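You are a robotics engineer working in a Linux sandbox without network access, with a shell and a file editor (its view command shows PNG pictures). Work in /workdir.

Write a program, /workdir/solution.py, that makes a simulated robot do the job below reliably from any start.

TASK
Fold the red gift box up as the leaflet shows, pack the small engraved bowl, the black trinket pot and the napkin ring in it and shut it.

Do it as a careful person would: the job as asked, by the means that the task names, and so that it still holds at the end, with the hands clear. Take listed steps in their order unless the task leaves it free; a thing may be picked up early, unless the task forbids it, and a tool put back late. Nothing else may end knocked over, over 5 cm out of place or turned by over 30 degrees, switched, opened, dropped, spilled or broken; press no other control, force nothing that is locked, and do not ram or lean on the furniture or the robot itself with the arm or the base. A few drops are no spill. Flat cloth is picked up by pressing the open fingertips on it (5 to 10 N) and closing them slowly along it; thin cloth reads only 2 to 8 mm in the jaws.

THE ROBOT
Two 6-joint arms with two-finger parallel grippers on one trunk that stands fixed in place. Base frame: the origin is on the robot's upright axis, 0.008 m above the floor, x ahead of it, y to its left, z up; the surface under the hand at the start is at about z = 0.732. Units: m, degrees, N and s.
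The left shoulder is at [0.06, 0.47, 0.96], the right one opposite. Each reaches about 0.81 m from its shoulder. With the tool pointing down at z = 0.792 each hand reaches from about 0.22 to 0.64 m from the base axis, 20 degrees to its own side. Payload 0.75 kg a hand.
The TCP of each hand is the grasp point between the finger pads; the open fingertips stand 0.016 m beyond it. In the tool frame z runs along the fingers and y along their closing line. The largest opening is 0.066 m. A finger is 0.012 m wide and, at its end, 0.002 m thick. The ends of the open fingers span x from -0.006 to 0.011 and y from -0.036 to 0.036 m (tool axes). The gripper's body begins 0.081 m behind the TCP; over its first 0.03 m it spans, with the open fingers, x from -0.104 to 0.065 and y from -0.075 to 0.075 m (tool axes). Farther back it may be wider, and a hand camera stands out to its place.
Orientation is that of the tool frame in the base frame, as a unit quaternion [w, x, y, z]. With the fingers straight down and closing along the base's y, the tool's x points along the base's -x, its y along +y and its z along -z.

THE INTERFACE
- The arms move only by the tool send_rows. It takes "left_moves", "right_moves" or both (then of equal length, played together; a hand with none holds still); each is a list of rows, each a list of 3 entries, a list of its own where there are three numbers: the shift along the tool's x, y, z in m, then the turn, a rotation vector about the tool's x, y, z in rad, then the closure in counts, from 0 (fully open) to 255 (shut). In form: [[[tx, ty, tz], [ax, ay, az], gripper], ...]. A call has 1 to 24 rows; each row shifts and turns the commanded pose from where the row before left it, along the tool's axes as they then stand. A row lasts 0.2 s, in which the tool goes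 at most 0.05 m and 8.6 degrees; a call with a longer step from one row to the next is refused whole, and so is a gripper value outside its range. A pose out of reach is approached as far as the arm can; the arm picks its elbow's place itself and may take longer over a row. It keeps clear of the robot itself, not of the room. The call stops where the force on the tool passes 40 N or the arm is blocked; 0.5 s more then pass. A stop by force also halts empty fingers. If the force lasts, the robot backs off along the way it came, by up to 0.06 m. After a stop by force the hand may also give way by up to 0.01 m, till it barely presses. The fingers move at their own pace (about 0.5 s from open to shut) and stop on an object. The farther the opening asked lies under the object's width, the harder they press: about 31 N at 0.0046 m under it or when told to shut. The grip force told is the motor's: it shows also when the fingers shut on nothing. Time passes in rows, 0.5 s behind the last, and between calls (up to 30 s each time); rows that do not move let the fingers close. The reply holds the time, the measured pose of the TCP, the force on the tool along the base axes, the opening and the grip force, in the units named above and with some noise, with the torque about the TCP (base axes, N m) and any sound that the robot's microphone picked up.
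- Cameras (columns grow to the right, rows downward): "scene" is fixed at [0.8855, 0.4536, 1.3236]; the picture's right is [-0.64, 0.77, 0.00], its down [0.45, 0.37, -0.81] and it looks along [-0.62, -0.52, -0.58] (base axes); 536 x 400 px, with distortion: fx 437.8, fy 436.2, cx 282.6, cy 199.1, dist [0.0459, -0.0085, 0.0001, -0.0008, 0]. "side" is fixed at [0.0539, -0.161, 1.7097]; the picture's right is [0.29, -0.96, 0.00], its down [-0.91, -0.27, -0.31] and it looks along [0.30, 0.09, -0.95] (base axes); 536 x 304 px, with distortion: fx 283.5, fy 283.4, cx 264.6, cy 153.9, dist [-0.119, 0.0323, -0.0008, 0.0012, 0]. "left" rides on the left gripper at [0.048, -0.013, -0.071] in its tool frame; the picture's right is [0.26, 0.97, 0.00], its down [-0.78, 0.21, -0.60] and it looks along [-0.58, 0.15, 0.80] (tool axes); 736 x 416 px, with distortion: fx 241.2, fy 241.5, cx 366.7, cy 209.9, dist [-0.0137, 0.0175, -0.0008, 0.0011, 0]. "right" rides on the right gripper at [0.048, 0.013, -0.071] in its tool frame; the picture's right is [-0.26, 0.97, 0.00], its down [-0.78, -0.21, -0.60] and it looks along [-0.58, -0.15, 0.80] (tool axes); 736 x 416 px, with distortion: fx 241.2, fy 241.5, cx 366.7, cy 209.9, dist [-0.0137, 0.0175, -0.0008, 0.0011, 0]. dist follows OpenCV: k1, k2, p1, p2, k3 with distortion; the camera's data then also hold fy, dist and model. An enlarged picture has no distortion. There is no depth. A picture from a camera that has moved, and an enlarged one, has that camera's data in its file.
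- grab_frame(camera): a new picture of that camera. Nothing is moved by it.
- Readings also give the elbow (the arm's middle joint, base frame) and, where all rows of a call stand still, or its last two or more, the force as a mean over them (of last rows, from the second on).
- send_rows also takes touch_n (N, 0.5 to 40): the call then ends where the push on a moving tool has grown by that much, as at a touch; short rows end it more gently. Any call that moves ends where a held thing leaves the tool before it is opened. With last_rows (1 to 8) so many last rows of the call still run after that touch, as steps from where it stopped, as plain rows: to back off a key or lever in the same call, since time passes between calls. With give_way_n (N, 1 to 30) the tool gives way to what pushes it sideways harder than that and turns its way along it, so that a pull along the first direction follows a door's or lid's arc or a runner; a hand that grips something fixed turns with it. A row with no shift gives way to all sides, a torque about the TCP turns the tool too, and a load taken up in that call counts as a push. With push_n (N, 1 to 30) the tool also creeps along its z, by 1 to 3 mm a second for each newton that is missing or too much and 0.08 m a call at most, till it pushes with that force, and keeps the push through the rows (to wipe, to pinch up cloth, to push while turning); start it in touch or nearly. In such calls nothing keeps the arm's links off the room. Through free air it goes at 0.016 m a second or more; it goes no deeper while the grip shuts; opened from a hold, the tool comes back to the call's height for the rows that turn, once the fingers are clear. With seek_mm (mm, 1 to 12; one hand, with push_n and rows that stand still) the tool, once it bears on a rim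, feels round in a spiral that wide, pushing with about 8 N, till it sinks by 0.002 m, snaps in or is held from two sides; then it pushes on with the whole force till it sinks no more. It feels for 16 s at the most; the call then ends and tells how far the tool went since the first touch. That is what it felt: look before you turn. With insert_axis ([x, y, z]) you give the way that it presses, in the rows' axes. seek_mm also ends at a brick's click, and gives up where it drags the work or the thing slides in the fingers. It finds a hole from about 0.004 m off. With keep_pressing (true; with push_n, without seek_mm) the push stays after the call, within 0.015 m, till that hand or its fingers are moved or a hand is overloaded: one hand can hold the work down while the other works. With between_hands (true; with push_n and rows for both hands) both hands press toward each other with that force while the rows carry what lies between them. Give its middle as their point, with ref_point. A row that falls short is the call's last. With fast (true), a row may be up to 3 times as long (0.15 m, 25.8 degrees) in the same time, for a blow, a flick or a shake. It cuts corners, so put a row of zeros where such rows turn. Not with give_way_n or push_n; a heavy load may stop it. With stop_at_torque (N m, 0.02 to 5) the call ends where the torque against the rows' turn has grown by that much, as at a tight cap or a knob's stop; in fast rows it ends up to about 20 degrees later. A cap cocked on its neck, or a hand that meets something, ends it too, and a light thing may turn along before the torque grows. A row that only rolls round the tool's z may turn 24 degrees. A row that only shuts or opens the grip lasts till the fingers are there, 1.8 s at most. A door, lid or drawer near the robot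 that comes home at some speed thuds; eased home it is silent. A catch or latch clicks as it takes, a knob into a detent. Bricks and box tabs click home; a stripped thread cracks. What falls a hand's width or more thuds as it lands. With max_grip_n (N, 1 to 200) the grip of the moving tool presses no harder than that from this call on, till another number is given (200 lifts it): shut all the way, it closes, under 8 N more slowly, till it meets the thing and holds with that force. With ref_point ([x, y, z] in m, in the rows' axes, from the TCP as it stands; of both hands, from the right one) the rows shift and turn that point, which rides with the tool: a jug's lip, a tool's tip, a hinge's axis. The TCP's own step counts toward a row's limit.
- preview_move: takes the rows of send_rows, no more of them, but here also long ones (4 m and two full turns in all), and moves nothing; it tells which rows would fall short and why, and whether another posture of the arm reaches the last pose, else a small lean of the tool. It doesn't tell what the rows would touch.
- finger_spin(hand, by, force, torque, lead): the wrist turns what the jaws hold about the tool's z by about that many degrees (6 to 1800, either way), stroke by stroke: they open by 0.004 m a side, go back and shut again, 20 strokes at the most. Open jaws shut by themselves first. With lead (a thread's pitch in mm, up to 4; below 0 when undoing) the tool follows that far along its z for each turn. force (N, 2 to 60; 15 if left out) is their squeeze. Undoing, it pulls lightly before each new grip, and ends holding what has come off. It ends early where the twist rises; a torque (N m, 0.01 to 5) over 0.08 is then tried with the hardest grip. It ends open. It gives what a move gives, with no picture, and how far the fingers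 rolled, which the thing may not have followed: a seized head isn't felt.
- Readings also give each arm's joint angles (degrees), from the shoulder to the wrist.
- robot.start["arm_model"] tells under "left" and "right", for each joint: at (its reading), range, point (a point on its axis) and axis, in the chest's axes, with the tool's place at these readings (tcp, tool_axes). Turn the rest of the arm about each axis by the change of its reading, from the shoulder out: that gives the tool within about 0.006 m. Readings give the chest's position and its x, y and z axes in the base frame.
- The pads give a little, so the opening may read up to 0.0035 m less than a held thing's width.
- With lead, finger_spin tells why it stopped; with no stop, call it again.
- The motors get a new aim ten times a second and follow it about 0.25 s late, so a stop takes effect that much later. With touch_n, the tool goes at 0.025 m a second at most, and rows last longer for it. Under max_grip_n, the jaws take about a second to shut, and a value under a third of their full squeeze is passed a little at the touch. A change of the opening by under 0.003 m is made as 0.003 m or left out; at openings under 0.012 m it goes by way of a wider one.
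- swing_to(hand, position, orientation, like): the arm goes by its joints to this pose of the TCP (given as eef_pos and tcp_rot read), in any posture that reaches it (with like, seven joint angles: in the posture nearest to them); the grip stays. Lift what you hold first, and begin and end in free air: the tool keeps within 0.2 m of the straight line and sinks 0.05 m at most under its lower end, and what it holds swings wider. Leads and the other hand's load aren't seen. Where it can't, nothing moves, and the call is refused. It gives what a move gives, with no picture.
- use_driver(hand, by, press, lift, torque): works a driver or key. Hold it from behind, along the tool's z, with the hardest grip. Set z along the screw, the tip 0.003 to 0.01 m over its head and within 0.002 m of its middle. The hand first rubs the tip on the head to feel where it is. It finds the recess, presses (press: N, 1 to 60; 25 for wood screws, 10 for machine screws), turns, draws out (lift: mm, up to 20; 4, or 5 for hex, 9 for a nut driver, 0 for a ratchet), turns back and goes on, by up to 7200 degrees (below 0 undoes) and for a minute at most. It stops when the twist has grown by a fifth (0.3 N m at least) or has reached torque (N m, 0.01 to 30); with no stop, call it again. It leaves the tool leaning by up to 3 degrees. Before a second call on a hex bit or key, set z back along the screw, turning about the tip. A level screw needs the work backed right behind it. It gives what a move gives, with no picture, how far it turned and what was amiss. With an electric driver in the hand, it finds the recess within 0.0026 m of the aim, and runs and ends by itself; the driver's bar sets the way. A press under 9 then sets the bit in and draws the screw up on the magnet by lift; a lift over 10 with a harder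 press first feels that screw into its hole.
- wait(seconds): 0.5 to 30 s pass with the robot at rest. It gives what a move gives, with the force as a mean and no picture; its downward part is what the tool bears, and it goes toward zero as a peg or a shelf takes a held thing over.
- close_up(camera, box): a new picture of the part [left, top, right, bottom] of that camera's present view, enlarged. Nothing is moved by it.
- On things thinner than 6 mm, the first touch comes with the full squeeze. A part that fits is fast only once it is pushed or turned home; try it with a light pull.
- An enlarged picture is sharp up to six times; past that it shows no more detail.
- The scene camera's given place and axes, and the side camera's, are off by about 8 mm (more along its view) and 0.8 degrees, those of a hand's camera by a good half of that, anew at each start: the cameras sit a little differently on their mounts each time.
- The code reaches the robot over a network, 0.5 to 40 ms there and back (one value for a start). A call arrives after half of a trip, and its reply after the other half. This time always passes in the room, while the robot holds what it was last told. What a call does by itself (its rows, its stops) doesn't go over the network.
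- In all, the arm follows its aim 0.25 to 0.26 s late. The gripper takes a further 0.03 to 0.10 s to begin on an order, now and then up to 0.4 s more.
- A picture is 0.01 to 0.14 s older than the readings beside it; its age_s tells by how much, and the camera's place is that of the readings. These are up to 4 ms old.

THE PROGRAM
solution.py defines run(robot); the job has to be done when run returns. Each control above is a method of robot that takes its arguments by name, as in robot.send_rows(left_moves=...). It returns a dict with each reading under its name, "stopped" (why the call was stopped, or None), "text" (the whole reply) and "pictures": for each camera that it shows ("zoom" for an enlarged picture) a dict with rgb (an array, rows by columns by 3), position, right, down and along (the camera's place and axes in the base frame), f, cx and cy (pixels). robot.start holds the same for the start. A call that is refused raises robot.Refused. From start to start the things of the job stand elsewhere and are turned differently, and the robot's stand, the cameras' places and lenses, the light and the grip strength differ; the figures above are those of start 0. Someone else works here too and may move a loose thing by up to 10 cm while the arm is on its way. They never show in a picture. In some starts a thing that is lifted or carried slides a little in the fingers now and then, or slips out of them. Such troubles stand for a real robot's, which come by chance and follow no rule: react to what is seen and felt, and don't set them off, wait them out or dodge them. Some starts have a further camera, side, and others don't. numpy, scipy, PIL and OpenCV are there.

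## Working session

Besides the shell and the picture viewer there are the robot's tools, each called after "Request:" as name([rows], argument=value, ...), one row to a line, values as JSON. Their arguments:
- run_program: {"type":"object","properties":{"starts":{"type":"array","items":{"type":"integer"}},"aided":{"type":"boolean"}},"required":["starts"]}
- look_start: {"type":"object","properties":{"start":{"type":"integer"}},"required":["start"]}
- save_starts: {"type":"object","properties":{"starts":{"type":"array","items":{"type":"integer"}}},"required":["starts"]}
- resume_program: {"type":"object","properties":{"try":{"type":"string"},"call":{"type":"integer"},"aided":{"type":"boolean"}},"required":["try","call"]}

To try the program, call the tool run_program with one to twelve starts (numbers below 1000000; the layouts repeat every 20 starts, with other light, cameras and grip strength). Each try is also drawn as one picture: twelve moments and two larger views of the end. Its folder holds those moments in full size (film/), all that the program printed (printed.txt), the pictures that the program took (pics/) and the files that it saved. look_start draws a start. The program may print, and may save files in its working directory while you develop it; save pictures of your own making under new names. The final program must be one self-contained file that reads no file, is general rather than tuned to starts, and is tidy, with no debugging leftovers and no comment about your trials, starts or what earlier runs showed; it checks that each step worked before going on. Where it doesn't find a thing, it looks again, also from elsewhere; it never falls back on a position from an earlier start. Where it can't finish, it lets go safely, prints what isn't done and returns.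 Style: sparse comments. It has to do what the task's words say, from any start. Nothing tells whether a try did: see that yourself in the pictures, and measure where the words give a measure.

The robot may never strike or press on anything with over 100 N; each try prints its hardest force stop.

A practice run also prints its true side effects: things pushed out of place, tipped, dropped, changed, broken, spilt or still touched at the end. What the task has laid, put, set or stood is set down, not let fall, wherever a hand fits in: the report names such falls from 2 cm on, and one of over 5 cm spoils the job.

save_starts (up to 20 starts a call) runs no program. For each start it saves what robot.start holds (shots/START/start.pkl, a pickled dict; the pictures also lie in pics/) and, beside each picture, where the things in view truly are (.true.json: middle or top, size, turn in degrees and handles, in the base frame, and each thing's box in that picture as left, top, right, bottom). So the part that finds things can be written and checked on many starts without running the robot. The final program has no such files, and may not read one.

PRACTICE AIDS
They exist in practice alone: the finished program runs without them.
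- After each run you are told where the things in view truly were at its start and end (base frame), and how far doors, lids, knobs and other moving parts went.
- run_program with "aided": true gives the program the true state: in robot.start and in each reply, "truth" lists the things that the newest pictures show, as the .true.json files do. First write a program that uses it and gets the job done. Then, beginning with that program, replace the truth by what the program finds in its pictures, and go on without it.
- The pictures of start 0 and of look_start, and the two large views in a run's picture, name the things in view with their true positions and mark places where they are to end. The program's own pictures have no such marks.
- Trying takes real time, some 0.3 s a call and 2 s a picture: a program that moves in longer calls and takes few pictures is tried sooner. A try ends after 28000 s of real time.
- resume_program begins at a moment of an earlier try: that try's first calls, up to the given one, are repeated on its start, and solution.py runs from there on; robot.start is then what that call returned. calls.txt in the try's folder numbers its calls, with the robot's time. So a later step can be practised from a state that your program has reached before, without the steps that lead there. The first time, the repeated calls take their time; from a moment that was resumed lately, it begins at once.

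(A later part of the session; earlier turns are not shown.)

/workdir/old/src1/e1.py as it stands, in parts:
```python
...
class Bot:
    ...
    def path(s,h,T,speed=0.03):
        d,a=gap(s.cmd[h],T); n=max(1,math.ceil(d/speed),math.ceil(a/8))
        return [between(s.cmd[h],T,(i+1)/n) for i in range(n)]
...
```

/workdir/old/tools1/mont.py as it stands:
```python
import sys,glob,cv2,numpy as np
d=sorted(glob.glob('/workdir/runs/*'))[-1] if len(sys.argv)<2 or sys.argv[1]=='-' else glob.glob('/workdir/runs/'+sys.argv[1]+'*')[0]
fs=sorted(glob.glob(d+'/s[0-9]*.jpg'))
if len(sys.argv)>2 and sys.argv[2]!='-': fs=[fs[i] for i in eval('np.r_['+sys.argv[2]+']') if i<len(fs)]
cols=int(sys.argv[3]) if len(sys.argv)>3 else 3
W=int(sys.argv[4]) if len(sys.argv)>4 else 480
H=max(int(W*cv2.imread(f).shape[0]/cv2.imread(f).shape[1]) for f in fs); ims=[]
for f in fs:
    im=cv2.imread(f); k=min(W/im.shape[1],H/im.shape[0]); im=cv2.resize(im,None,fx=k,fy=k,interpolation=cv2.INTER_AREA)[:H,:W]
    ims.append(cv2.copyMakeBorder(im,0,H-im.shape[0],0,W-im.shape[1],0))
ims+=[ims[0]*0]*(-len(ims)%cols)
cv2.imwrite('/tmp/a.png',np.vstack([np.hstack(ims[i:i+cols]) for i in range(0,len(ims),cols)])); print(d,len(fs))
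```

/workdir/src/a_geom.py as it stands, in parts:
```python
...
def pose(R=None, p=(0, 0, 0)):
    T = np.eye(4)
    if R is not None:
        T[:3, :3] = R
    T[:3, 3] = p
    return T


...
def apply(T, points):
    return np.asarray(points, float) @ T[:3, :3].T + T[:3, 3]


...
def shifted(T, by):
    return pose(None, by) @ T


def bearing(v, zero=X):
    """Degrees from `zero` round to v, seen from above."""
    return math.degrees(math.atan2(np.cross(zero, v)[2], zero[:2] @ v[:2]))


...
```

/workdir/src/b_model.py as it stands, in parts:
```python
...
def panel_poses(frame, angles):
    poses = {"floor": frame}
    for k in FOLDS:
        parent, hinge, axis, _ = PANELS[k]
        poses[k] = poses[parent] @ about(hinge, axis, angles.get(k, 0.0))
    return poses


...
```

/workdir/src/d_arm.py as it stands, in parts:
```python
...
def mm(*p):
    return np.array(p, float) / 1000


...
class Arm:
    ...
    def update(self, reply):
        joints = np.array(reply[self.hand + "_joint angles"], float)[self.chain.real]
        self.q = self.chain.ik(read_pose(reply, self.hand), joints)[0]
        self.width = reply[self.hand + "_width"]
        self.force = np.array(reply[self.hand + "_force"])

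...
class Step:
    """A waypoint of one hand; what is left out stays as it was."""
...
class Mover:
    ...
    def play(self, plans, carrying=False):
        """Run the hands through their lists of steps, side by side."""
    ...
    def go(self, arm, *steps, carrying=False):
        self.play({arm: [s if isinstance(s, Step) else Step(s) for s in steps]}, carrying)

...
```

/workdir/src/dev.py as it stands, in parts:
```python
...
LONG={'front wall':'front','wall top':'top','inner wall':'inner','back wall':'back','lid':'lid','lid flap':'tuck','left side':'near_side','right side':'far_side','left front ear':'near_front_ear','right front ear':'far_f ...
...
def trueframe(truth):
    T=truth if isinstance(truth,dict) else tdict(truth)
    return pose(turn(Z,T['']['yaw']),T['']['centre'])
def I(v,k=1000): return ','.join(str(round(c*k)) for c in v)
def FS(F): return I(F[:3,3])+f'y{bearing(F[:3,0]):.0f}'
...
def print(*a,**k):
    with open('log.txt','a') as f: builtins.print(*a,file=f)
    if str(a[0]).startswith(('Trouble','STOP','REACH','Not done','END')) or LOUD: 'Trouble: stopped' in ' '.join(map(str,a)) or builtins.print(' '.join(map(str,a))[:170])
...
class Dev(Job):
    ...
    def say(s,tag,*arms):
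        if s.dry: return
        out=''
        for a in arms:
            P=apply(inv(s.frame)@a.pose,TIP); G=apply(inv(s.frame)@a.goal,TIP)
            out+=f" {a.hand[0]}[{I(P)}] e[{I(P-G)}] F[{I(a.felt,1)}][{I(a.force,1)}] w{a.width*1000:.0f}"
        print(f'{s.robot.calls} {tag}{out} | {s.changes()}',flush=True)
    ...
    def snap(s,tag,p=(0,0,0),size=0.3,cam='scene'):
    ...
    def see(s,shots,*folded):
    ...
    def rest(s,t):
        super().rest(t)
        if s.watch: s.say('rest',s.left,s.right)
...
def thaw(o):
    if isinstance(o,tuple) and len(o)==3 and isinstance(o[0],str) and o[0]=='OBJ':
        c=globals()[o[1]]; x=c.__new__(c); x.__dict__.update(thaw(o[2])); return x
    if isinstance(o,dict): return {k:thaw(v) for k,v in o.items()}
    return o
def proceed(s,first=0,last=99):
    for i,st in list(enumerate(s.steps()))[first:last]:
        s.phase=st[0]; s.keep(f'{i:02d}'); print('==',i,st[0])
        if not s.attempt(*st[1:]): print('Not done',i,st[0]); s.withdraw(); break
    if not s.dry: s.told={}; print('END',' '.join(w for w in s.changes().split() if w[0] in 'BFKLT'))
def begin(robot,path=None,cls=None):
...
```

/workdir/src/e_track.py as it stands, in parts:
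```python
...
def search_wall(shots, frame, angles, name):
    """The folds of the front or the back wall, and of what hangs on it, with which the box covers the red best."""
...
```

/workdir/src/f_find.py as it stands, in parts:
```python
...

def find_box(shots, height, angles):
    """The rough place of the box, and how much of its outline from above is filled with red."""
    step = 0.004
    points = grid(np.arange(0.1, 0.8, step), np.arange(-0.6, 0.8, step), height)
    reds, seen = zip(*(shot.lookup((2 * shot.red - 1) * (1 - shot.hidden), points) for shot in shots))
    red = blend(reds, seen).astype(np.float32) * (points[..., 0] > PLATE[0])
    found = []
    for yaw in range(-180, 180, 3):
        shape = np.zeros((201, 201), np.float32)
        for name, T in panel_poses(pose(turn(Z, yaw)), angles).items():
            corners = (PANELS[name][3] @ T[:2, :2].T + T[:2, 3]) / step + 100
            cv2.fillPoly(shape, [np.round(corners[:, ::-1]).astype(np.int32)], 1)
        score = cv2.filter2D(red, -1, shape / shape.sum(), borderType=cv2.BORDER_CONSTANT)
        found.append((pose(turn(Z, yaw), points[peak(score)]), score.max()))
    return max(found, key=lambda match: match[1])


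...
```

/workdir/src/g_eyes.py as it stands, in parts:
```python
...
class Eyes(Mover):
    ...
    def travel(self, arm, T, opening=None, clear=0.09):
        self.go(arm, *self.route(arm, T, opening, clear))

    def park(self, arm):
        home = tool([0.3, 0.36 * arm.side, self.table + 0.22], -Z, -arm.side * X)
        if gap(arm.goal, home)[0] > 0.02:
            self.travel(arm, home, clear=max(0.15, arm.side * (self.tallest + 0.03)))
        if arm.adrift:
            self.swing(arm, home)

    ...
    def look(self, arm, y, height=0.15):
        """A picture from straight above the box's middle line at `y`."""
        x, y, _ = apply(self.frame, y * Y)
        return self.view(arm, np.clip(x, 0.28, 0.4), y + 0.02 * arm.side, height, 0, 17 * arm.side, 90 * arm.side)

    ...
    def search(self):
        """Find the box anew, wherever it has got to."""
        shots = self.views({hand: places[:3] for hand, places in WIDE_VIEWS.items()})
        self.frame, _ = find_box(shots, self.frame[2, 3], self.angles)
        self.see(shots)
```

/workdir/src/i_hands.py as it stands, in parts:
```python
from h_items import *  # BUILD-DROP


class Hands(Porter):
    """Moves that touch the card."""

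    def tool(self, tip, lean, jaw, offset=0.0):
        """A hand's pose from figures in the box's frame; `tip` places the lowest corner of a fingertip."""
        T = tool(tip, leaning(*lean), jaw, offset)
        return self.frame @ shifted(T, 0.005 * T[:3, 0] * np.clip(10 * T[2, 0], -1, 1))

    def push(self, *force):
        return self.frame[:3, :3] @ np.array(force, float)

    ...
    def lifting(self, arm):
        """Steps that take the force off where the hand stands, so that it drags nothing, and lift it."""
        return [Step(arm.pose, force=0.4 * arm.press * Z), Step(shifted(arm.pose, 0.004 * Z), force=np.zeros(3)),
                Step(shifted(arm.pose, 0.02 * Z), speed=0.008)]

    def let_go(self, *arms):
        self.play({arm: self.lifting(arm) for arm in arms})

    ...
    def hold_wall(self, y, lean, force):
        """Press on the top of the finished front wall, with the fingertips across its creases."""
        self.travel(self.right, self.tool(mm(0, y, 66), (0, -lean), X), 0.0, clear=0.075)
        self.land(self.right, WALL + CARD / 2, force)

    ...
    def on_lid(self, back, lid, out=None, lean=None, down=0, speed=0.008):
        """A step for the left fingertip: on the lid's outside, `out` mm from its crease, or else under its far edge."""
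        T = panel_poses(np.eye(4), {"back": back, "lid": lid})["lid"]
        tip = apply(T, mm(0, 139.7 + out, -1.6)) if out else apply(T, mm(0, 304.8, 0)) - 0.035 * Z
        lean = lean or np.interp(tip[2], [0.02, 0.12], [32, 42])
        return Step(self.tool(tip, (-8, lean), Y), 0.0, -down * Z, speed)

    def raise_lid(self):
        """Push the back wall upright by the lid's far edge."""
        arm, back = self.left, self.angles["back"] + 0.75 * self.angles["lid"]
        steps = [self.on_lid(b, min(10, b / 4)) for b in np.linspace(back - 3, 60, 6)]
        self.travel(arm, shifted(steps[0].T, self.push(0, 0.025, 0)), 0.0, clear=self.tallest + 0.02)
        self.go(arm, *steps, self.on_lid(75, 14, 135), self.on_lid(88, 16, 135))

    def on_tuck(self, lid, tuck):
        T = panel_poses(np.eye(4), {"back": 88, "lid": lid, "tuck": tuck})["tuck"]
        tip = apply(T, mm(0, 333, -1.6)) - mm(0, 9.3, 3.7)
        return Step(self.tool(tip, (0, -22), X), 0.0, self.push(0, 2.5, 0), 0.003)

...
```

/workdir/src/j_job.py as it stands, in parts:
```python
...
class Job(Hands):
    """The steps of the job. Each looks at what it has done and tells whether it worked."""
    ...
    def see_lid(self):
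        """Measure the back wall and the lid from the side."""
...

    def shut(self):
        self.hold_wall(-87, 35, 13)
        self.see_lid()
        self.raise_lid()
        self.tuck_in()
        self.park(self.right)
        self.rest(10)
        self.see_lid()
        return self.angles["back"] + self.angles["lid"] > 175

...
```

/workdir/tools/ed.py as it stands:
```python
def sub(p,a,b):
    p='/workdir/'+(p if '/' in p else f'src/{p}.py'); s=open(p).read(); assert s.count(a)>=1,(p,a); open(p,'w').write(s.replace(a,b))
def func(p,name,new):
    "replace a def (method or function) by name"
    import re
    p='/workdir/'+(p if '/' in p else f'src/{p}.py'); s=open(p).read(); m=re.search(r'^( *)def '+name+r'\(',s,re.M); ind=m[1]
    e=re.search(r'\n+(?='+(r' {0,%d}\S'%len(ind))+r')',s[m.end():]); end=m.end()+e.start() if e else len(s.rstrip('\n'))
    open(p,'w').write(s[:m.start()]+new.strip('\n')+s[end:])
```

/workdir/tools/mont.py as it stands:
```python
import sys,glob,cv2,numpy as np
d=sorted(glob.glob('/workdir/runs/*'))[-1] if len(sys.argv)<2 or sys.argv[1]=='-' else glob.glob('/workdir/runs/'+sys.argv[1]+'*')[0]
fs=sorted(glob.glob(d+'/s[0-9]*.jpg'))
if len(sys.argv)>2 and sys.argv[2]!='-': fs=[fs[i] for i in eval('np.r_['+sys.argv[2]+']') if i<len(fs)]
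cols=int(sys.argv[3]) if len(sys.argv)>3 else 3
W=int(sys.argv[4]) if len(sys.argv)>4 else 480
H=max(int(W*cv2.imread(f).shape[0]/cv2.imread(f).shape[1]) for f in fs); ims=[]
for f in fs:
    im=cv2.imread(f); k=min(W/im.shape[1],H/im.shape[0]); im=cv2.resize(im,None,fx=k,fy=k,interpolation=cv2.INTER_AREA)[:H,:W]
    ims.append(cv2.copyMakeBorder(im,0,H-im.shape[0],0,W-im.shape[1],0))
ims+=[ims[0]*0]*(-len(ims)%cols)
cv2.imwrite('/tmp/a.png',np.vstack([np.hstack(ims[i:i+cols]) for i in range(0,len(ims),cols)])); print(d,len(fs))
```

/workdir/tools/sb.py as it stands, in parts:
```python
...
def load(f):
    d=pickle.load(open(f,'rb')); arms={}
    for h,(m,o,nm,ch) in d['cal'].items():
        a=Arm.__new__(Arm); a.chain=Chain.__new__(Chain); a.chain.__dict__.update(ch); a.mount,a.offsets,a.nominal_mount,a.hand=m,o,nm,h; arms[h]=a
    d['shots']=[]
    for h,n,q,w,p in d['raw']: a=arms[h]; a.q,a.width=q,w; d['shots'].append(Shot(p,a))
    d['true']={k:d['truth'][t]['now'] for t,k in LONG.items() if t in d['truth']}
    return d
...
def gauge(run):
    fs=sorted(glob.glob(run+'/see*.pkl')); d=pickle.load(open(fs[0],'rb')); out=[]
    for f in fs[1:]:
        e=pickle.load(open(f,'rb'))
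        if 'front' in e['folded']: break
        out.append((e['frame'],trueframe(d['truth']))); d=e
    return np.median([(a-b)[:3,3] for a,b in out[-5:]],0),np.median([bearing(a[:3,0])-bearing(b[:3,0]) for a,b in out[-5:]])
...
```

View /tmp/a.png

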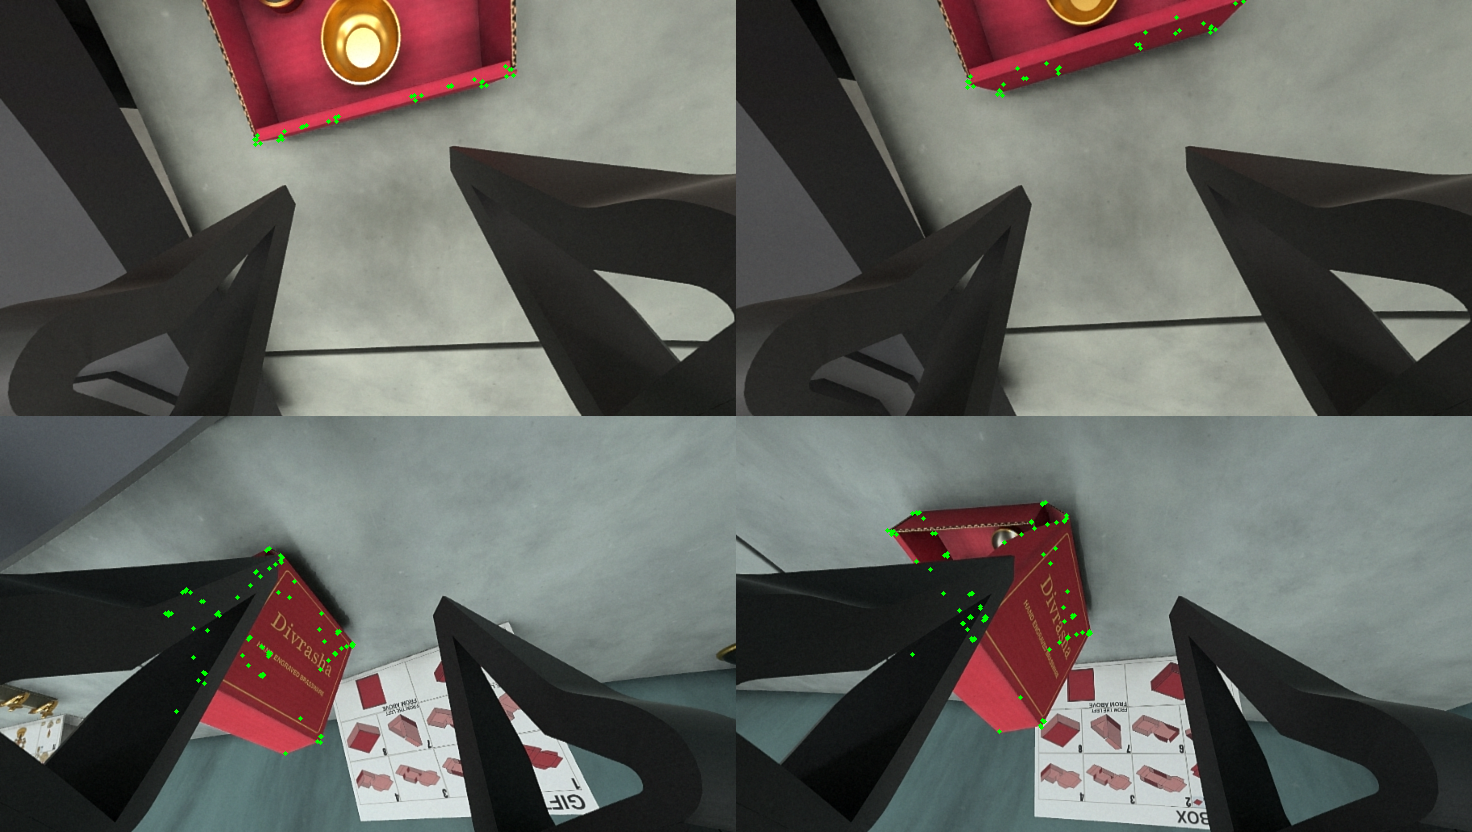

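```bash
cd /workdir && cat > /tmp/t.py <<'E'
import sys; sys.path.insert(0,'/workdir/tools'); sys.argv=['x']
from sb import *
from multiprocessing import Pool
def one(f):
    d=pickle.load(open(f,'rb'))
    if [r[0] for r in d['raw']]!=['left','left'] or 'back' not in d['doubts']: return None
    d=load(f); out=f[-16:-4]+' true '+'/'.join(f"{d['true'].get(k,0):.0f}" for k in('back','lid','tuck'))
    T=trueframe(d['truth']); bad=False
    for folded in ((),('tuck',)):
        s=Job.__new__(Job); s.frame=d['frame'].copy(); s.angles=dict(d['angles']); s.doubts=dict(d['doubts'])
        if '114_' in f and '678' in f: s.frame[1,3]=-.111; s.angles['tuck']=76
        s.angles=search_wall(d['shots'],s.frame,s.angles,'back')
        try: s.see(d['shots'],*folded)
        except Failed: out+=' lost'; bad=True
        e=(s.frame-T)[:2,3]
        out+=f" | {s.found:.2f} e{I(e)} "+'/'.join(f"{s.angles[k]:.0f}" for k in('back','lid','tuck'))
        bad|=max(abs(s.angles[k]-d['true'].get(k,0)) for k in('back','lid'))>5 or abs(s.angles['tuck']-d['true'].get('tuck',0))>8
    return out if bad or '114_' in f else '.'
if __name__=='__main__':
    fs=sorted(glob.glob('/workdir/runs/11[234]_*/see[5-7]*.pkl'))
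    with Pool(6) as p:
        for r in p.map(one,fs):
            if r: print(r,end='' if r=='.' else '\n')
E
nproc; time python3 /tmp/t.py
```

```text
2
....rt501/see674 true 88/93/86 | 0.93 e4,-3 84/95/74 | 0.93 e4,-3 84/95/33
.....rt510/see526 true 0/-0/78 | 0.95 e10,-3 -2/4/75 | 0.95 e10,-4 -3/5/74
...rt510/see666 true 88/92/88 | 0.92 e10,-4 83/96/77 | 0.91 e10,-4 83/96/84
....rt511/see676 true 88/94/86 | 0.94 e8,0 87/93/76 | 0.94 e8,0 87/93/32
rt512/see531 true 0/-0/75 | 0.94 e1,3 -3/4/72 | 0.94 e1,2 -4/5/71
...rt512/see669 true 88/94/86 | 0.93 e2,1 90/91/74 | 0.93 e2,1 90/91/36
....rt513/see697 true 88/93/87 | 0.95 e5,-7 86/93/75 | 0.95 e5,-7 86/93/27
....rt514/see682 true 88/94/85 | 0.92 e6,6 89/91/73 | 0.92 e6,6 89/91/32
....rt515/see754 true 88/93/87 | 0.93 e9,6 89/90/75 | 0.93 e9,6 89/90/32
.rt516/see573 true 20/-1/74 | 0.87 e5,1 17/3/72 | 0.87 e5,0 16/4/72
..rt516/see694 true 88/94/86 | 0.93 e6,0 88/92/73 | 0.94 e6,0 88/92/32
.rt517/see597 true 22/-1/79 | 0.94 e1,-1 17/5/78 | 0.93 e1,-1 17/4/79
..rt517/see717 true 88/94/86 | 0.93 e2,-2 88/92/79 | 0.93 e2,-2 88/92/32
....rt518/see681 true 88/94/85 | 0.91 e6,-3 88/94/75 | 0.91 e6,-3 88/94/28
....rt519/see667 true 88/91/89 | 0.92 e13,5 89/89/80 | 0.92 e13,5 89/88/104
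rt620/see525 true 0/-0/74 | 0.93 e10,3 -3/4/72 | 0.93 e10,2 -4/6/70
rt620/see541 true 21/-1/74 | 0.93 e10,2 17/4/72 | 0.93 e10,2 17/4/72
..rt620/see661 true 88/94/86 | 0.89 e10,1 90/89/73 | 0.89 e10,1 90/89/40
....rt622/see685 true 88/95/85 | 0.94 e6,-3 85/95/73 | 0.94 e6,-3 85/95/30
....rt623/see664 true 88/93/87 | 0.93 e-1,0 88/91/77 | 0.93 e-1,0 88/91/40
rt623/see641 true 40/-0/76 | 0.93 e-2,1 39/2/77 | 0.93 e-2,1 39/2/78
rt623/see668 true 52/54/58 | 0.62 e-2,11 63/45/76 | 0.77 e-2,11 63/45/65
rt623/see678 true 52/54/58 | 0.76 e-2,-1 50/56/75 | 0.91 e-2,0 50/56/57
rt623/see705 true 50/54/58 lost | 0.23 e0,86 90/36/72 lost | 0.23 e0,86 90/36/72
real	0m37.397s
user	1m9.626s
sys	0m0.876s
```

```bash
cd /workdir && PYTHONPATH=tools python3 - <<'E'
from ed import *
sub('f_find','def find_box(shots, height, angles):','def find_box(shots, height, angles, yaws=range(-180, 180, 3)):')
sub('f_find','    for yaw in range(-180, 180, 3):\n        shape','    for yaw in yaws:\n        shape')
sub('g_eyes','''        self.frame, _ = find_box(shots, self.frame[2, 3], self.angles)
        self.see(shots)''','''        self.frame, _ = find_box(shots, self.frame[2, 3], self.angles, bearing(self.frame[:3, 0]) + np.arange(-90, 90, 3))
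        if "back" in self.doubts:
            self.angles = search_wall(shots, self.frame, self.angles, "back")
        self.see(shots)''')
E
cat > /tmp/t.py <<'E'
import sys; sys.path.insert(0,'/workdir/tools'); sys.argv=['x']
from sb import *
for n in (720,735):
    d=load(f'/workdir/runs/114_start623/see{n}.pkl')
    s=Job.__new__(Job); s.frame=pose(None,[.395,-.09,d['frame'][2,3]]); s.angles=dict(d['angles']); s.doubts=dict(d['doubts']); s.views=lambda p:d['shots']
    print(FS(trueframe(d['truth'])),[d['true'][k] for k in('back','lid','tuck')])
    for i in range(2):
        try: s.search()
        except Failed: print('lost')
        print(FS(s.frame),[round(s.angles[k]) for k in('back','lid','tuck')],s.found)
E
python3 /tmp/t.py
```

```text
395,-176,741y-6 [50.5, 53.9, 57.5]
395,-171,741y-6 [53, 53, 68] 0.635632183908046
lost
392,-160,741y-96 [90, 16, 68] 0.3341772151898734
395,-176,741y-6 [50.5, 53.9, 57.5]
395,-171,741y-6 [53, 53, 69] 0.6186726659167604
lost
392,-160,741y-96 [68, 44, 69] 0.293124246079614
```

```bash
cd /workdir && sed -i 's/np.arange(-90, 90, 3))/np.arange(-42, 43, 3))/' src/g_eyes.py && python3 /tmp/t.py; python3 - <<'E'
import json,glob
ys=[]
for f in sorted(glob.glob('/workdir/shots/70*/**/*scene.true.json',recursive=True)):
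    d=json.load(open(f)); d=d if isinstance(d,list) else d.get('things',d)
    ys+=[x['yaw'] for x in d if x['name']=='red gift box']
print(ys)
E
cat > src/x.py <<'E'
from dev import *  # BUILD-DROP
class D(Dev):
    def note(s,tag): s.snap(tag,(0,-.06,.07),.3); s.say(tag,s.left,s.right)
    def retry(s):
        s.frame=s.gauge@trueframe(s.truth); s.angles.update(back=s.truth['back wall']['now'],lid=s.truth['lid']['now'])
        s.hold_wall(-87,35,13)
        left,right=s.left,s.right
        steps=[s.on_lid(b,s.angles['lid'],10,50,0,.005) for b in np.linspace(s.angles['back']-3,88,6)]
        s.travel(left,shifted(steps[0].T,s.push(0,.025,0)),0.,clear=s.tallest+.02)
        def lid(angle,down): return [s.on_lid(88,angle,60,35,down,.003),Step()]
        s.go(left,*steps,s.on_lid(88,64,30,42,1,.003),*lid(69,3)); s.note('69')
        s.go(right,*s.lifting(right)[:2],s.tool(mm(0,-110,62),(0,-35),X),s.tool(mm(0,-108,66),(0,-22),X)); s.note('off')
        s.go(right,Step(s.tool(mm(0,-86,66),(0,-22),X),0.,s.push(0,2.5,0),.003)); s.note('flank')
        s.go(right,s.on_tuck(69,105),Step()); s.note('steer')
        s.play({right:[s.on_tuck(75,105),Step(),s.on_tuck(79,103)],left:lid(75,3)+lid(79,3)+lid(82,5)}); s.note('in')
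        s.go(right,Step(s.tool(mm(0,-115,66),(0,-22),X),force=np.zeros(3)))
        s.go(left,*lid(92,4),*lid(92,9),*lid(92,14)); s.rest(7); s.let_go(left); s.park(left); s.rest(10); s.note('end')
def run(robot):
    s=begin(robot,'115_start623/m',D); s.retry()
E
./bb
```

```text
395,-176,741y-6 [50.5, 53.9, 57.5]
395,-171,741y-6 [53, 53, 68] 0.635632183908046
395,-171,741y-6 [52, 53, 67] 0.6132723112128147
395,-176,741y-6 [50.5, 53.9, 57.5]
395,-171,741y-6 [53, 53, 69] 0.6186726659167604
395,-171,741y-6 [52, 53, 67] 0.6164079822616408
[-30.0, -5.0, 25.0, 23.0, 16.0, 20.0, -1.0, 0.0, 15.0, -10.0, 20.0, -14.0, 2.0, -2.0, -1.0, -10.0, -2.0, 3.0, 7.0, 4.0]
```

Request:
resume_program(try="115_start623", call=670, aided=true)

```text
start 623: the program ran to its end; ended at 1449 s after 23 calls; force stops 0; side effects: none; picture: runs/116_start623/film.png
truly, at the start (base frame, m): red gift box middle [0.365, 0.044, 0.741], turned 23.0 degrees; small engraved bowl middle [0.287, -0.183, 0.751], turned -107.0 degrees; red gift box inside top [0.364, 0.046, 0.742], turned 23.0 degrees; black trinket pot middle [0.549, -0.193, 0.751], turned -62.0 degrees; napkin ring middle [0.323, -0.278, 0.751], turned -165.0 degrees; red gift box left front ear middle [0.295, -0.107, 0.741], turned to -0.0 degrees (shut 90.0, open 0.0); red gift box inner wall middle [0.432, -0.115, 0.741], turned to -0.0 degrees (shut 90.0, open 0.0); red gift box wall top middle [0.42, -0.088, 0.741], turned to -0.0 degrees (shut 90.0, open 0.0); red gift box front wall middle [0.409, -0.06, 0.741], turned to -0.0 degrees (shut 90.0, open 0.0); red gift box back wall middle [0.321, 0.149, 0.741], turned to -0.0 degrees (shut 90.0, open 0.0); red gift box left side middle [0.251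, -0.003, 0.741], turned to 0.0 degrees (shut 90.0, open 0.0); red gift box right side middle [0.478, 0.092, 0.741], turned to 0.0 degrees (shut 90.0, open 0.0); red gift box left back ear middle [0.208, 0.1, 0.741], turned to 0.0 degrees (shut 90.0, open 0.0); red gift box right back ear middle [0.434, 0.196, 0.741], turned to 0.0 degrees (shut 90.0, open 0.0); red gift box right front ear middle [0.522, -0.012, 0.741], turned to -0.0 degrees (shut 90.0, open 0.0); red gift box lid middle [0.279, 0.248, 0.741], turned to -0.0 degrees (shut 90.0, open 0.0)
truly, at the end (base frame, m): red gift box middle [0.396, -0.105, 0.741], turned 0.0 degrees; small engraved bowl middle [0.395, -0.14, 0.754], turned -36.0 degrees; black trinket pot middle [0.342, -0.077, 0.754], turned -63.0 degrees; napkin ring middle [0.443, -0.081, 0.754], turned 164.0 degrees; red gift box wall top middle [0.395, -0.188, 0.794], turned to 92.1 degrees (shut 90.0, open 0.0); red gift box front wall middle [0.395, -0.192, 0.768], turned to 89.5 degrees (shut 90.0, open 0.0); red gift box inner wall middle [0.395, -0.184, 0.768], turned to 87.1 degrees (shut 90.0, open 0.0); red gift box left side middle [0.299, -0.104, 0.768], turned to 89.9 degrees (shut 90.0, open 0.0); red gift box right side middle [0.493, -0.105, 0.768], turned to 89.5 degrees (shut 90.0, open 0.0); red gift box lid flap middle [0.396, -0.052, 0.95], turned to 42.0 degrees (shut 90.0, open 0.0); red gift box left lid wing middle [0.305, -0.03, 0.858], turned to 92.1 degrees (shut 90.0, open 0.0); red gift box right lid wing middle [0.487, -0.03, 0.858], turned to 92.5 degrees (shut 90.0, open 0.0); red gift box lid middle [0.396, -0.009, 0.861], turned to 54.6 degrees (shut 90.0, open 0.0); red gift box left back ear middle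 [0.329, -0.02, 0.767], turned to 87.3 degrees (shut 90.0, open 0.0); red gift box right back ear middle [0.464, -0.02, 0.768], turned to 87.0 degrees (shut 90.0, open 0.0); red gift box back wall middle [0.396, -0.002, 0.762], turned to 52.2 degrees (shut 90.0, open 0.0)
truly, parts that move: red gift box left front ear turns from 90 (shut) to 0 (open) degrees: -0 at the start, -0 to -0 on the way, -0 at the end; red gift box inner wall turns from 90 (shut) to 0 (open) degrees: -0 at the start, -0 to 87.2 on the way, 87.1 at the end; red gift box wall top turns from 90 (shut) to 0 (open) degrees: -0 at the start, -0 to 92.1 on the way, 92.1 at the end; red gift box front wall turns from 90 (shut) to 0 (open) degrees: -0 at the start, -0 to 90.5 on the way, 89.5 at the end; red gift box back wall turns from 90 (shut) to 0 (open) degrees: -0 at the start, -0 to 90.5 on the way, 52.2 at the end; red gift box left side turns from 90 (shut) to 0 (open) degrees: 0 at the start, 0 to 90 on the way, 89.9 at the end; red gift box right side turns from 90 (shut) to 0 (open) degrees: 0 at the start, 0 to 89.5 on the way, 89.5 at the end; red gift box left back ear turns from 90 (shut) to 0 (open) degrees: 0 at the start, 0 to 90.1 on the way, 87.3 at the end
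```

```bash
cd /workdir && cat runs/116_start623/log.txt; python3 tools/mont.py 116 0:6 3 400
```

```text
677 69 l[14,41,75] e[9,8,-3] F[2,-13,-10][-8,16,7] w0 r[-5,-86,54] e[-5,-3,-4] F[-3,-4,-6][1,-1,17] w0 | B=90 F=89 I=87 K=59 L=65 T=92 bowl=396,-143,754 box=397,-109,741y0 fBE=90 fFE=90 fS=89 fW=93 nBE=90 nFE=90 nS=90 nW=92 pot=343,-81,754 ring=444,-85,754
679 off l[7,37,72] e[2,3,-7] F[0,-6,0][-3,7,5] w0 r[-5,-106,68] e[-5,-2,0] F[-4,-5,0][-1,-3,-6] w0 | F=90 K=56 L=71 bowl=394,-144,754 box=395,-110,741y0 pot=341,-82,754 ring=442,-86,754
681 flank l[8,36,75] e[3,2,-4] F[1,-7,-3][-4,9,12] w0 r[-5,-85,64] e[-5,-4,-4] F[-2,1,3][-4,-6,-2] w0 | K=93 L=67 bowl=395,-146,754 box=396,-111,741y0 pot=342,-83,754 ring=443,-88,754
683 steer l[7,35,73] e[2,2,-6] F[0,-4,1][-2,4,3] w0 r[-2,-73,89] e[-2,0,3] F[-2,-1,3][-1,-2,-3] w0 | B=86 K=85 L=76 bowl=395,-142,754 box=396,-107,741y0 fBE=89 nBE=89 pot=342,-79,754 ring=443,-83,754
685 in l[9,30,72] e[4,1,6] F[3,-10,-10][-8,14,15] w0 r[5,-80,68] e[5,-2,10] F[0,6,-10][0,-11,17] w0 | K=80 L=78 bowl=395,-140,754 box=396,-105,741y0 fS=90 pot=342,-77,754 ring=443,-81,754
693 end l[-95,468,218] e[1,-1,0] F[2,-1,-10][2,-1,3] w0 r[-2,-112,71] e[-2,-1,3] F[-1,-3,6][5,3,-3] w0 | B=87 K=42 L=55 fBE=87 fW=92 nBE=87
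/workdir/runs/116_start623 6
```

View /tmp/a.png

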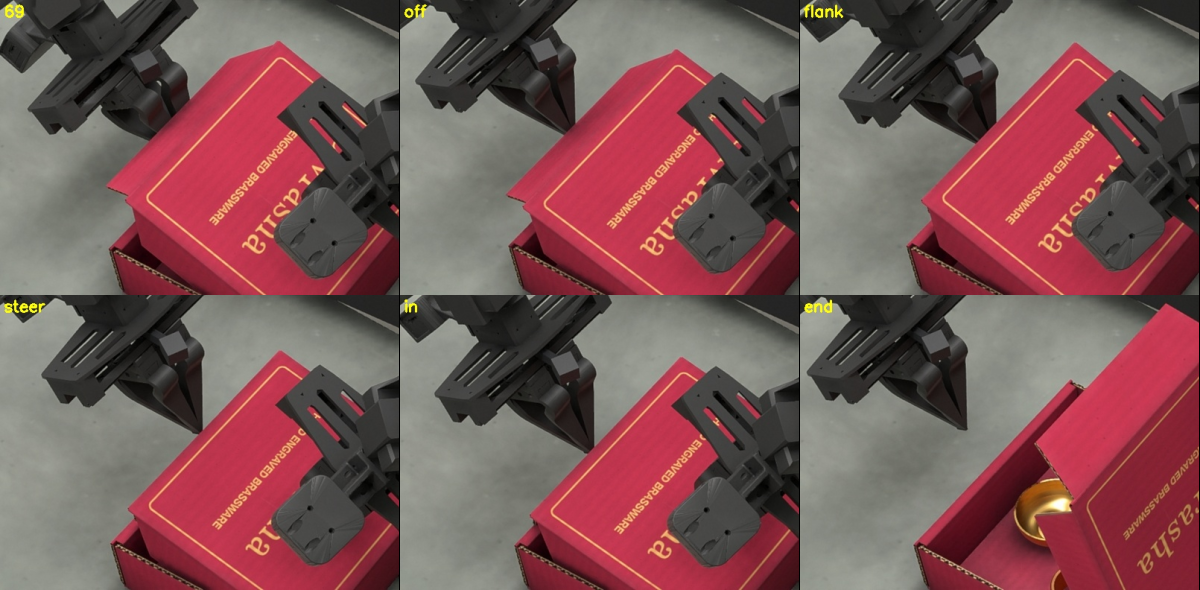

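```bash
cd /workdir && cat > src/x.py <<'E'
from dev import *  # BUILD-DROP
class D(Dev):
    def note(s,tag):
        s.snap(tag,(0,-.06,.07),.3); a={k:s.truth[t]['now'] for t,k in LONG.items() if t in s.truth}
        s.say(tag+' tip '+I(apply(panel_poses(np.eye(4),a)['tuck'],mm(0,347.6,-1.6))[1:]),s.left,s.right)
    def retry(s):
        s.frame=s.gauge@trueframe(s.truth); s.angles.update(back=s.truth['back wall']['now'],lid=s.truth['lid']['now'])
        s.hold_wall(-87,35,13)
        left,right=s.left,s.right
        steps=[s.on_lid(b,s.angles['lid'],10,50,0,.005) for b in np.linspace(s.angles['back']-3,88,6)]
        s.travel(left,shifted(steps[0].T,s.push(0,.025,0)),0.,clear=s.tallest+.02)
        def lid(angle,down): return [s.on_lid(88,angle,60,35,down,.003),Step()]
        def at(y,z,push=2.5): return Step(s.tool(mm(0,y,z),(0,-22),X),0.,s.push(0,push,0),.003)
        s.go(left,*steps,s.on_lid(88,64,30,42,1,.003),*lid(69,3))
        s.go(right,*s.lifting(right)[:2],s.tool(mm(0,-110,62),(0,-35),X),at(-108,68,0)); s.note('off')
        s.go(right,at(-88,68),at(-75,70),Step()); s.note('steer')
        s.go(left,*lid(75,3)); s.note('75')
        s.play({right:[at(-77,66),Step(),at(-78,60)],left:lid(79,3)+lid(82,5)}); s.note('in')
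        s.go(right,Step(s.tool(mm(0,-115,66),(0,-22),X),force=np.zeros(3))); s.note('away')
        s.go(left,*lid(92,4),*lid(92,9),*lid(92,14)); s.rest(7); s.let_go(left); s.park(left); s.rest(10); s.note('end')
    def tuck_in(self):
        left, right = self.left, self.right
        def lid(angle, down): return [self.on_lid(88, angle, 60, 35, down, 0.003), Step()]
        self.go(left, self.on_lid(88, 34, 130, 45), self.on_lid(88, 47, 130, 45, 0, 0.005),
                self.on_lid(88, 58, 130, 42, 0, 0.005), self.on_lid(88, 64, 110, 38, 1, 0.003), *lid(69, 3)); self.note('69')
        self.go(right, *self.lifting(right)[:2], self.tool(mm(0, -106, 62), (0, -35), X), self.tool(mm(0, -104, 82), (0, -22), X)); self.note('off')
        self.go(right, self.on_tuck(69, 90), self.on_tuck(69, 105), Step()); self.note('steer')
        self.play({right: [self.on_tuck(75, 105), Step(), self.on_tuck(79, 103)], left: lid(75, 3) + lid(79, 3) + lid(82, 5)}); self.note('in')
        self.go(right, Step(self.tool(mm(0, -115, 66), (0, -22), X), force=np.zeros(3))); self.note('away')
        self.go(left, *lid(92, 4), *lid(92, 9), *lid(92, 14)); self.rest(7); self.let_go(left)
def run(robot):
    if robot.start['right_eef_pos'][1]<-.3: s=begin(robot,'115_start623/m',D); s.retry()
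    else: s=begin(robot,'113_start623/14',D); s.shut(); s.note('end')
E
./bb
```

```text
(no output)
```

Request:
resume_program(try="115_start623", call=670, aided=true)

```text
start 623: the program ran to its end; ended at 1449 s after 23 calls; force stops 0; side effects: none; picture: runs/117_start623/film.png
truly, at the start (base frame, m): red gift box middle [0.365, 0.044, 0.741], turned 23.0 degrees; small engraved bowl middle [0.287, -0.183, 0.751], turned -107.0 degrees; red gift box inside top [0.364, 0.046, 0.742], turned 23.0 degrees; black trinket pot middle [0.549, -0.193, 0.751], turned -62.0 degrees; napkin ring middle [0.323, -0.278, 0.751], turned -165.0 degrees; red gift box left front ear middle [0.295, -0.107, 0.741], turned to -0.0 degrees (shut 90.0, open 0.0); red gift box inner wall middle [0.432, -0.115, 0.741], turned to -0.0 degrees (shut 90.0, open 0.0); red gift box wall top middle [0.42, -0.088, 0.741], turned to -0.0 degrees (shut 90.0, open 0.0); red gift box front wall middle [0.409, -0.06, 0.741], turned to -0.0 degrees (shut 90.0, open 0.0); red gift box back wall middle [0.321, 0.149, 0.741], turned to -0.0 degrees (shut 90.0, open 0.0); red gift box left side middle [0.251, -0.003, 0.741], turned to 0.0 degrees (shut 90.0, open 0.0); red gift box right side middle [0.478, 0.092, 0.741], turned to 0.0 degrees (shut 90.0, open 0.0); red gift box left back ear middle [0.208, 0.1, 0.741], turned to 0.0 degrees (shut 90.0, open 0.0); red gift box right back ear middle [0.434, 0.196, 0.741], turned to 0.0 degrees (shut 90.0, open 0.0); red gift box right front ear middle [0.522, -0.012, 0.741], turned to -0.0 degrees (shut 90.0, open 0.0); red gift box lid middle [0.279, 0.248, 0.741], turned to -0.0 degrees (shut 90.0, open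 0.0)
truly, at the end (base frame, m): red gift box middle [0.396, -0.111, 0.741], turned 0.0 degrees; small engraved bowl middle [0.395, -0.145, 0.754], turned -36.0 degrees; black trinket pot middle [0.342, -0.082, 0.754], turned -63.0 degrees; napkin ring middle [0.443, -0.087, 0.754], turned 164.0 degrees; red gift box wall top middle [0.395, -0.194, 0.794], turned to 92.1 degrees (shut 90.0, open 0.0); red gift box front wall middle [0.395, -0.198, 0.768], turned to 89.5 degrees (shut 90.0, open 0.0); red gift box inner wall middle [0.395, -0.19, 0.768], turned to 87.1 degrees (shut 90.0, open 0.0); red gift box lid flap middle [0.395, -0.186, 0.767], turned to 85.8 degrees (shut 90.0, open 0.0); red gift box lid middle [0.396, -0.104, 0.792], turned to 93.9 degrees (shut 90.0, open 0.0); red gift box left lid wing middle [0.304, -0.106, 0.771], turned to 92.1 degrees (shut 90.0, open 0.0); red gift box left side middle [0.299, -0.11, 0.768], turned to 89.9 degrees (shut 90.0, open 0.0); red gift box right lid wing middle [0.487, -0.107, 0.771], turned to 92.3 degrees (shut 90.0, open 0.0); red gift box right side middle [0.492, -0.111, 0.768], turned to 89.6 degrees (shut 90.0, open 0.0); red gift box back wall middle [0.396, -0.023, 0.768], turned to 87.7 degrees (shut 90.0, open 0.0); red gift box left back ear middle [0.329, -0.027, 0.767], turned to 89.5 degrees (shut 90.0, open 0.0); red gift box right back ear middle [0.464, -0.028, 0.768], turned to 89.5 degrees (shut 90.0, open 0.0)
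truly, parts that move: red gift box left front ear turns from 90 (shut) to 0 (open) degrees: -0 at the start, -0 to -0 on the way, -0 at the end; red gift box inner wall turns from 90 (shut) to 0 (open) degrees: -0 at the start, -0 to 87.2 on the way, 87.1 at the end; red gift box wall top turns from 90 (shut) to 0 (open) degrees: -0 at the start, -0 to 92.1 on the way, 92.1 at the end; red gift box front wall turns from 90 (shut) to 0 (open) degrees: -0 at the start, -0 to 89.7 on the way, 89.5 at the end; red gift box back wall turns from 90 (shut) to 0 (open) degrees: -0 at the start, -0 to 90.5 on the way, 87.7 at the end; red gift box left side turns from 90 (shut) to 0 (open) degrees: 0 at the start, 0 to 90 on the way, 89.9 at the end; red gift box right side turns from 90 (shut) to 0 (open) degrees: 0 at the start, 0 to 89.6 on the way, 89.6 at the end; red gift box left back ear turns from 90 (shut) to 0 (open) degrees: 0 at the start, 0 to 90.1 on the way, 89.5 at the end
```

Request:
resume_program(try="113_start623", call=634, aided=true)

```text
start 623: the program ran to its end; ended at 1387 s after 39 calls; force stops 0; side effects: none; picture: runs/118_start623/film.png
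truly, at the start (base frame, m): red gift box middle [0.365, 0.044, 0.741], turned 23.0 degrees; small engraved bowl middle [0.287, -0.183, 0.751], turned -107.0 degrees; red gift box inside top [0.364, 0.046, 0.742], turned 23.0 degrees; black trinket pot middle [0.549, -0.193, 0.751], turned -62.0 degrees; napkin ring middle [0.323, -0.278, 0.751], turned -165.0 degrees; red gift box left front ear middle [0.295, -0.107, 0.741], turned to -0.0 degrees (shut 90.0, open 0.0); red gift box inner wall middle [0.432, -0.115, 0.741], turned to -0.0 degrees (shut 90.0, open 0.0); red gift box wall top middle [0.42, -0.088, 0.741], turned to -0.0 degrees (shut 90.0, open 0.0); red gift box front wall middle [0.409, -0.06, 0.741], turned to -0.0 degrees (shut 90.0, open 0.0); red gift box back wall middle [0.321, 0.149, 0.741], turned to -0.0 degrees (shut 90.0, open 0.0); red gift box left side middle [0.251, -0.003, 0.741], turned to 0.0 degrees (shut 90.0, open 0.0); red gift box right side middle [0.478, 0.092, 0.741], turned to 0.0 degrees (shut 90.0, open 0.0); red gift box left back ear middle [0.208, 0.1, 0.741], turned to 0.0 degrees (shut 90.0, open 0.0); red gift box right back ear middle [0.434, 0.196, 0.741], turned to 0.0 degrees (shut 90.0, open 0.0); red gift box right front ear middle [0.522, -0.012, 0.741], turned to -0.0 degrees (shut 90.0, open 0.0); red gift box lid middle [0.279, 0.248, 0.741], turned to -0.0 degrees (shut 90.0, open 0.0)
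truly, at the end (base frame, m): red gift box middle [0.394, -0.102, 0.741], turned 0.0 degrees; small engraved bowl middle [0.394, -0.136, 0.754], turned -35.0 degrees; black trinket pot middle [0.34, -0.075, 0.754], turned -62.0 degrees; napkin ring middle [0.441, -0.079, 0.754], turned 164.0 degrees; red gift box wall top middle [0.395, -0.185, 0.794], turned to 92.1 degrees (shut 90.0, open 0.0); red gift box front wall middle [0.395, -0.188, 0.768], turned to 89.5 degrees (shut 90.0, open 0.0); red gift box inner wall middle [0.395, -0.181, 0.768], turned to 87.2 degrees (shut 90.0, open 0.0); red gift box lid flap middle [0.395, -0.177, 0.765], turned to 85.6 degrees (shut 90.0, open 0.0); red gift box left side middle [0.298, -0.102, 0.768], turned to 90.0 degrees (shut 90.0, open 0.0); red gift box left lid wing middle [0.303, -0.097, 0.77], turned to 92.2 degrees (shut 90.0, open 0.0); red gift box lid middle [0.394, -0.095, 0.791], turned to 94.2 degrees (shut 90.0, open 0.0); red gift box right lid wing middle [0.485, -0.097, 0.77], turned to 92.8 degrees (shut 90.0, open 0.0); red gift box right side middle [0.491, -0.101, 0.768], turned to 89.6 degrees (shut 90.0, open 0.0); red gift box left back ear middle [0.327, -0.018, 0.767], turned to 89.5 degrees (shut 90.0, open 0.0); red gift box back wall middle [0.394, -0.014, 0.768], turned to 88.1 degrees (shut 90.0, open 0.0); red gift box right back ear middle [0.462, -0.018, 0.768], turned to 89.5 degrees (shut 90.0, open 0.0)
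truly, parts that move: red gift box left front ear turns from 90 (shut) to 0 (open) degrees: -0 at the start, -0 to -0 on the way, -0 at the end; red gift box inner wall turns from 90 (shut) to 0 (open) degrees: -0 at the start, -0 to 87.2 on the way, 87.2 at the end; red gift box wall top turns from 90 (shut) to 0 (open) degrees: -0 at the start, -0 to 92.1 on the way, 92.1 at the end; red gift box front wall turns from 90 (shut) to 0 (open) degrees: -0 at the start, -0 to 89.5 on the way, 89.5 at the end; red gift box back wall turns from 90 (shut) to 0 (open) degrees: -0 at the start, -0 to 90.5 on the way, 88.1 at the end; red gift box left side turns from 90 (shut) to 0 (open) degrees: 0 at the start, 0 to 90 on the way, 90 at the end; red gift box right side turns from 90 (shut) to 0 (open) degrees: 0 at the start, 0 to 89.6 on the way, 89.6 at the end; red gift box left back ear turns from 90 (shut) to 0 (open) degrees: 0 at the start, 0 to 90 on the way, 89.5 at the end
```

```bash
cd /workdir && cat runs/11[78]_start623/log.txt | sed -E 's/ (bowl|pot|ring|[fn](BE|FE|S|W))=[^ ]*//g'
```

```text
678 off tip -104,82 l[8,37,72] e[3,4,-7] F[-1,-4,0][-6,9,3] w0 r[-4,-106,70] e[-4,-3,0] F[-2,-2,0][-2,-3,-5] w0 | B=89 F=90 I=87 K=56 L=72 T=92 box=395,-110,741y0
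680 steer tip -65,65 l[8,36,74] e[3,2,-4] F[-1,-4,-1][-2,5,2] w0 r[-3,-71,72] e[-3,-1,0] F[-2,-1,2][-6,-5,0] w0 | B=86 K=110 L=74 box=396,-112,741y0
682 75 tip -60,51 l[9,33,69] e[4,1,-4] F[0,-5,2][-6,11,5] w0 r[-3,-71,72] e[-3,-1,0] F[-2,0,2][-5,-6,0] w0 | K=117 L=79
684 in tip -64,40 l[9,30,65] e[4,1,-1] F[2,-8,-6][-6,8,8] w0 r[-3,-75,61] e[-3,-2,-1] F[-1,0,1][2,-2,0] w0 | B=88 K=114 L=82
686 away tip -79,22 l[8,31,59] e[3,2,-6] F[2,-9,-8][-2,6,3] w0 r[-3,-111,71] e[-3,-1,3] F[-3,-4,8][5,3,-2] w0 | B=87 K=90 L=88 box=396,-111,741y0
693 end tip -78,4 l[-96,468,218] e[1,0,0] F[1,-1,-9][1,0,3] w0 r[-3,-112,71] e[-3,-2,3] F[-2,-3,4][6,3,-4] w0 | B=88 K=86 L=94
641 see 0.93 393,-103,741y-0 B38 L3 | B=40 F=90 I=87 K=76 T=92 box=395,-103,741y0
650 69 tip -92,84 l[8,34,78] e[3,0,-1] F[1,-4,-2][6,-7,0] w0 r[-3,-85,55] e[-3,-4,-3] F[-2,-2,-11][1,0,19] w0 | B=90 L=66
652 off tip -93,83 l[8,34,77] e[3,1,-2] F[1,-4,-3][7,-8,0] w0 r[-1,-102,85] e[-1,-3,1] F[-1,0,-9][-2,0,-3] w0 | 
654 steer tip -72,74 l[8,35,77] e[3,1,-1] F[0,-1,0][6,-7,0] w0 r[-3,-73,87] e[-3,0,1] F[-1,0,2][-6,-5,1] w0 | K=105 L=67
656 in tip -79,19 l[8,33,59] e[3,3,-7] F[-1,-4,-1][-1,2,4] w0 r[-2,-78,60] e[-2,-1,1] F[0,1,-7][3,-2,2] w0 | B=87 K=90 L=89 box=394,-102,741y0
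658 away tip -79,19 l[8,33,58] e[3,3,-7] F[-1,-4,-1][0,3,4] w0 r[-2,-110,69] e[-2,0,2] F[-2,-5,6][5,4,-3] w0 | box=394,-101,741y0
670 see 0.92 393,-101,741y-0 B89 L92 K77 nBE83 fBE84 | B=88 K=86 L=94 box=394,-102,741y0
673 end tip -78,2 l[-96,459,217] e[-1,-1,-1] F[-2,1,5][5,-3,0] w66 r[-93,-263,222] e[-2,-4,3] F[1,0,-3][5,3,1] w0 | 
```

```bash
cd /workdir && PYTHONPATH=tools python3 - <<'E'
from ed import *
func('i_hands','raise_lid','''    def raise_lid(self):
        """Push the back wall upright by the lid's far edge, or at the lid's crease if that has been folded before."""
        arm, back, lid = self.left, self.angles["back"], self.angles["lid"]
        if lid > CREASED:
            steps = [self.on_lid(b, lid, 10, 50, 0, 0.005) for b in np.linspace(back - 3, 88, 6)]
        else:
            steps = [self.on_lid(b, min(10, b / 4)) for b in np.linspace(back + 0.75 * lid - 3, 60, 6)]
            steps += [self.on_lid(75, 14, 135), self.on_lid(88, 16, 135)]
        self.travel(arm, shifted(steps[0].T, self.push(0, 0.025, 0)), 0.0, clear=self.tallest + 0.02)
        self.go(arm, *steps)
''')
sub('i_hands','''        self.go(left, self.on_lid(88, 34, 130, 45), self.on_lid(88, 47, 130, 45, 0, 0.005),
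                self.on_lid(88, 58, 130, 42, 0, 0.005), self.on_lid(88, 64, 110, 38, 1, 0.003), *lid(69, 3))
        self.go(right, *self.lifting(right)[:2], self.tool(mm(0, -106, 62), (0, -35), X),
                self.tool(mm(0, -104, 82), (0, -22), X), self.on_tuck(69, 90), self.on_tuck(69, 105), Step())
''','''        # A lid that has been folded before gives way more easily, so its flap is met lower down.
        if self.angles["lid"] > CREASED:
            meet, way = 75, [(64, 30, 42, 1, 0.003)]
        else:
            meet, way = 69, [(34, 130, 45), (47, 130, 45, 0, 0.005), (58, 130, 42, 0, 0.005), (64, 110, 38, 1, 0.003)]
        self.go(left, *[self.on_lid(88, *figures) for figures in way], *lid(69, 3))
        touch = self.on_tuck(meet, 90)
        self.go(right, *self.lifting(right)[:2], self.tool(mm(0, -107, 62), (0, -35), X),
                shifted(touch.T, self.push(0, -0.023, -0.003)), touch, self.on_tuck(meet, 105), Step())
''')
sub('i_hands','''from h_items import *  # BUILD-DROP

''','''from h_items import *  # BUILD-DROP


CREASED = 25

''')
sub('j_job','''    def shut(self):
        self.hold_wall(-87, 35, 13)
        self.see_lid()
        self.raise_lid()
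        self.tuck_in()
        self.park(self.right)
''','''    def shut(self):
        self.see([self.look(self.right, -0.1)])
        self.hold_wall(-87, 35, 13)
        self.see_lid()
        self.raise_lid()
        self.tuck_in()
        self.park(self.right)
        self.park(self.left)
''')
E
grep -n "CREASED" -A1 -B2 src/i_hands.py | head -12; ls runs/113_start519/14_* runs/112_start510/14_* runs/112_start513/14_*
cat > src/x.py <<'E'
from dev import *  # BUILD-DROP
class D(Dev):
    tries=0
    def shut(s):
        s.tries+=1; r=super().shut(); s.say(f'after shut {r}'); return r
    def on_tuck(s,lid,tuck): return super().on_tuck(lid,tuck-22*(s.tries==1))
def run(robot):
    import glob
    for r in('113_start623','113_start519','112_start510'):
        d=pickle.load(open(glob.glob(f'/workdir/runs/{r}/14_*.pkl')[0],'rb'))
        if np.abs(np.delete(robot.start['right_joint angles'],2)-thaw(d)['arms']['right'].q).max()<.15: return proceed(begin(robot,r+'/14',D),14,15)
E
./bb; grep -n "joint angles" src/d_arm.py
```

```text
2-
3-
4:CREASED = 25
5-
--
323-        """Push the back wall upright by the lid's far edge, or at the lid's crease if that has been folded before."""
324-        arm, back, lid = self.left, self.angles["back"], self.angles["lid"]
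325:        if lid > CREASED:
326-            steps = [self.on_lid(b, lid, 10, 50, 0, 0.005) for b in np.linspace(back - 3, 88, 6)]
--
344-
345-        # A lid that has been folded before gives way more easily, so its flap is met lower down.
runs/112_start510/14_636.pkl
runs/112_start513/14_667.pkl
runs/113_start519/14_637.pkl
70:        joints = np.array(reply[self.hand + "_joint angles"], float)[self.chain.real]
```

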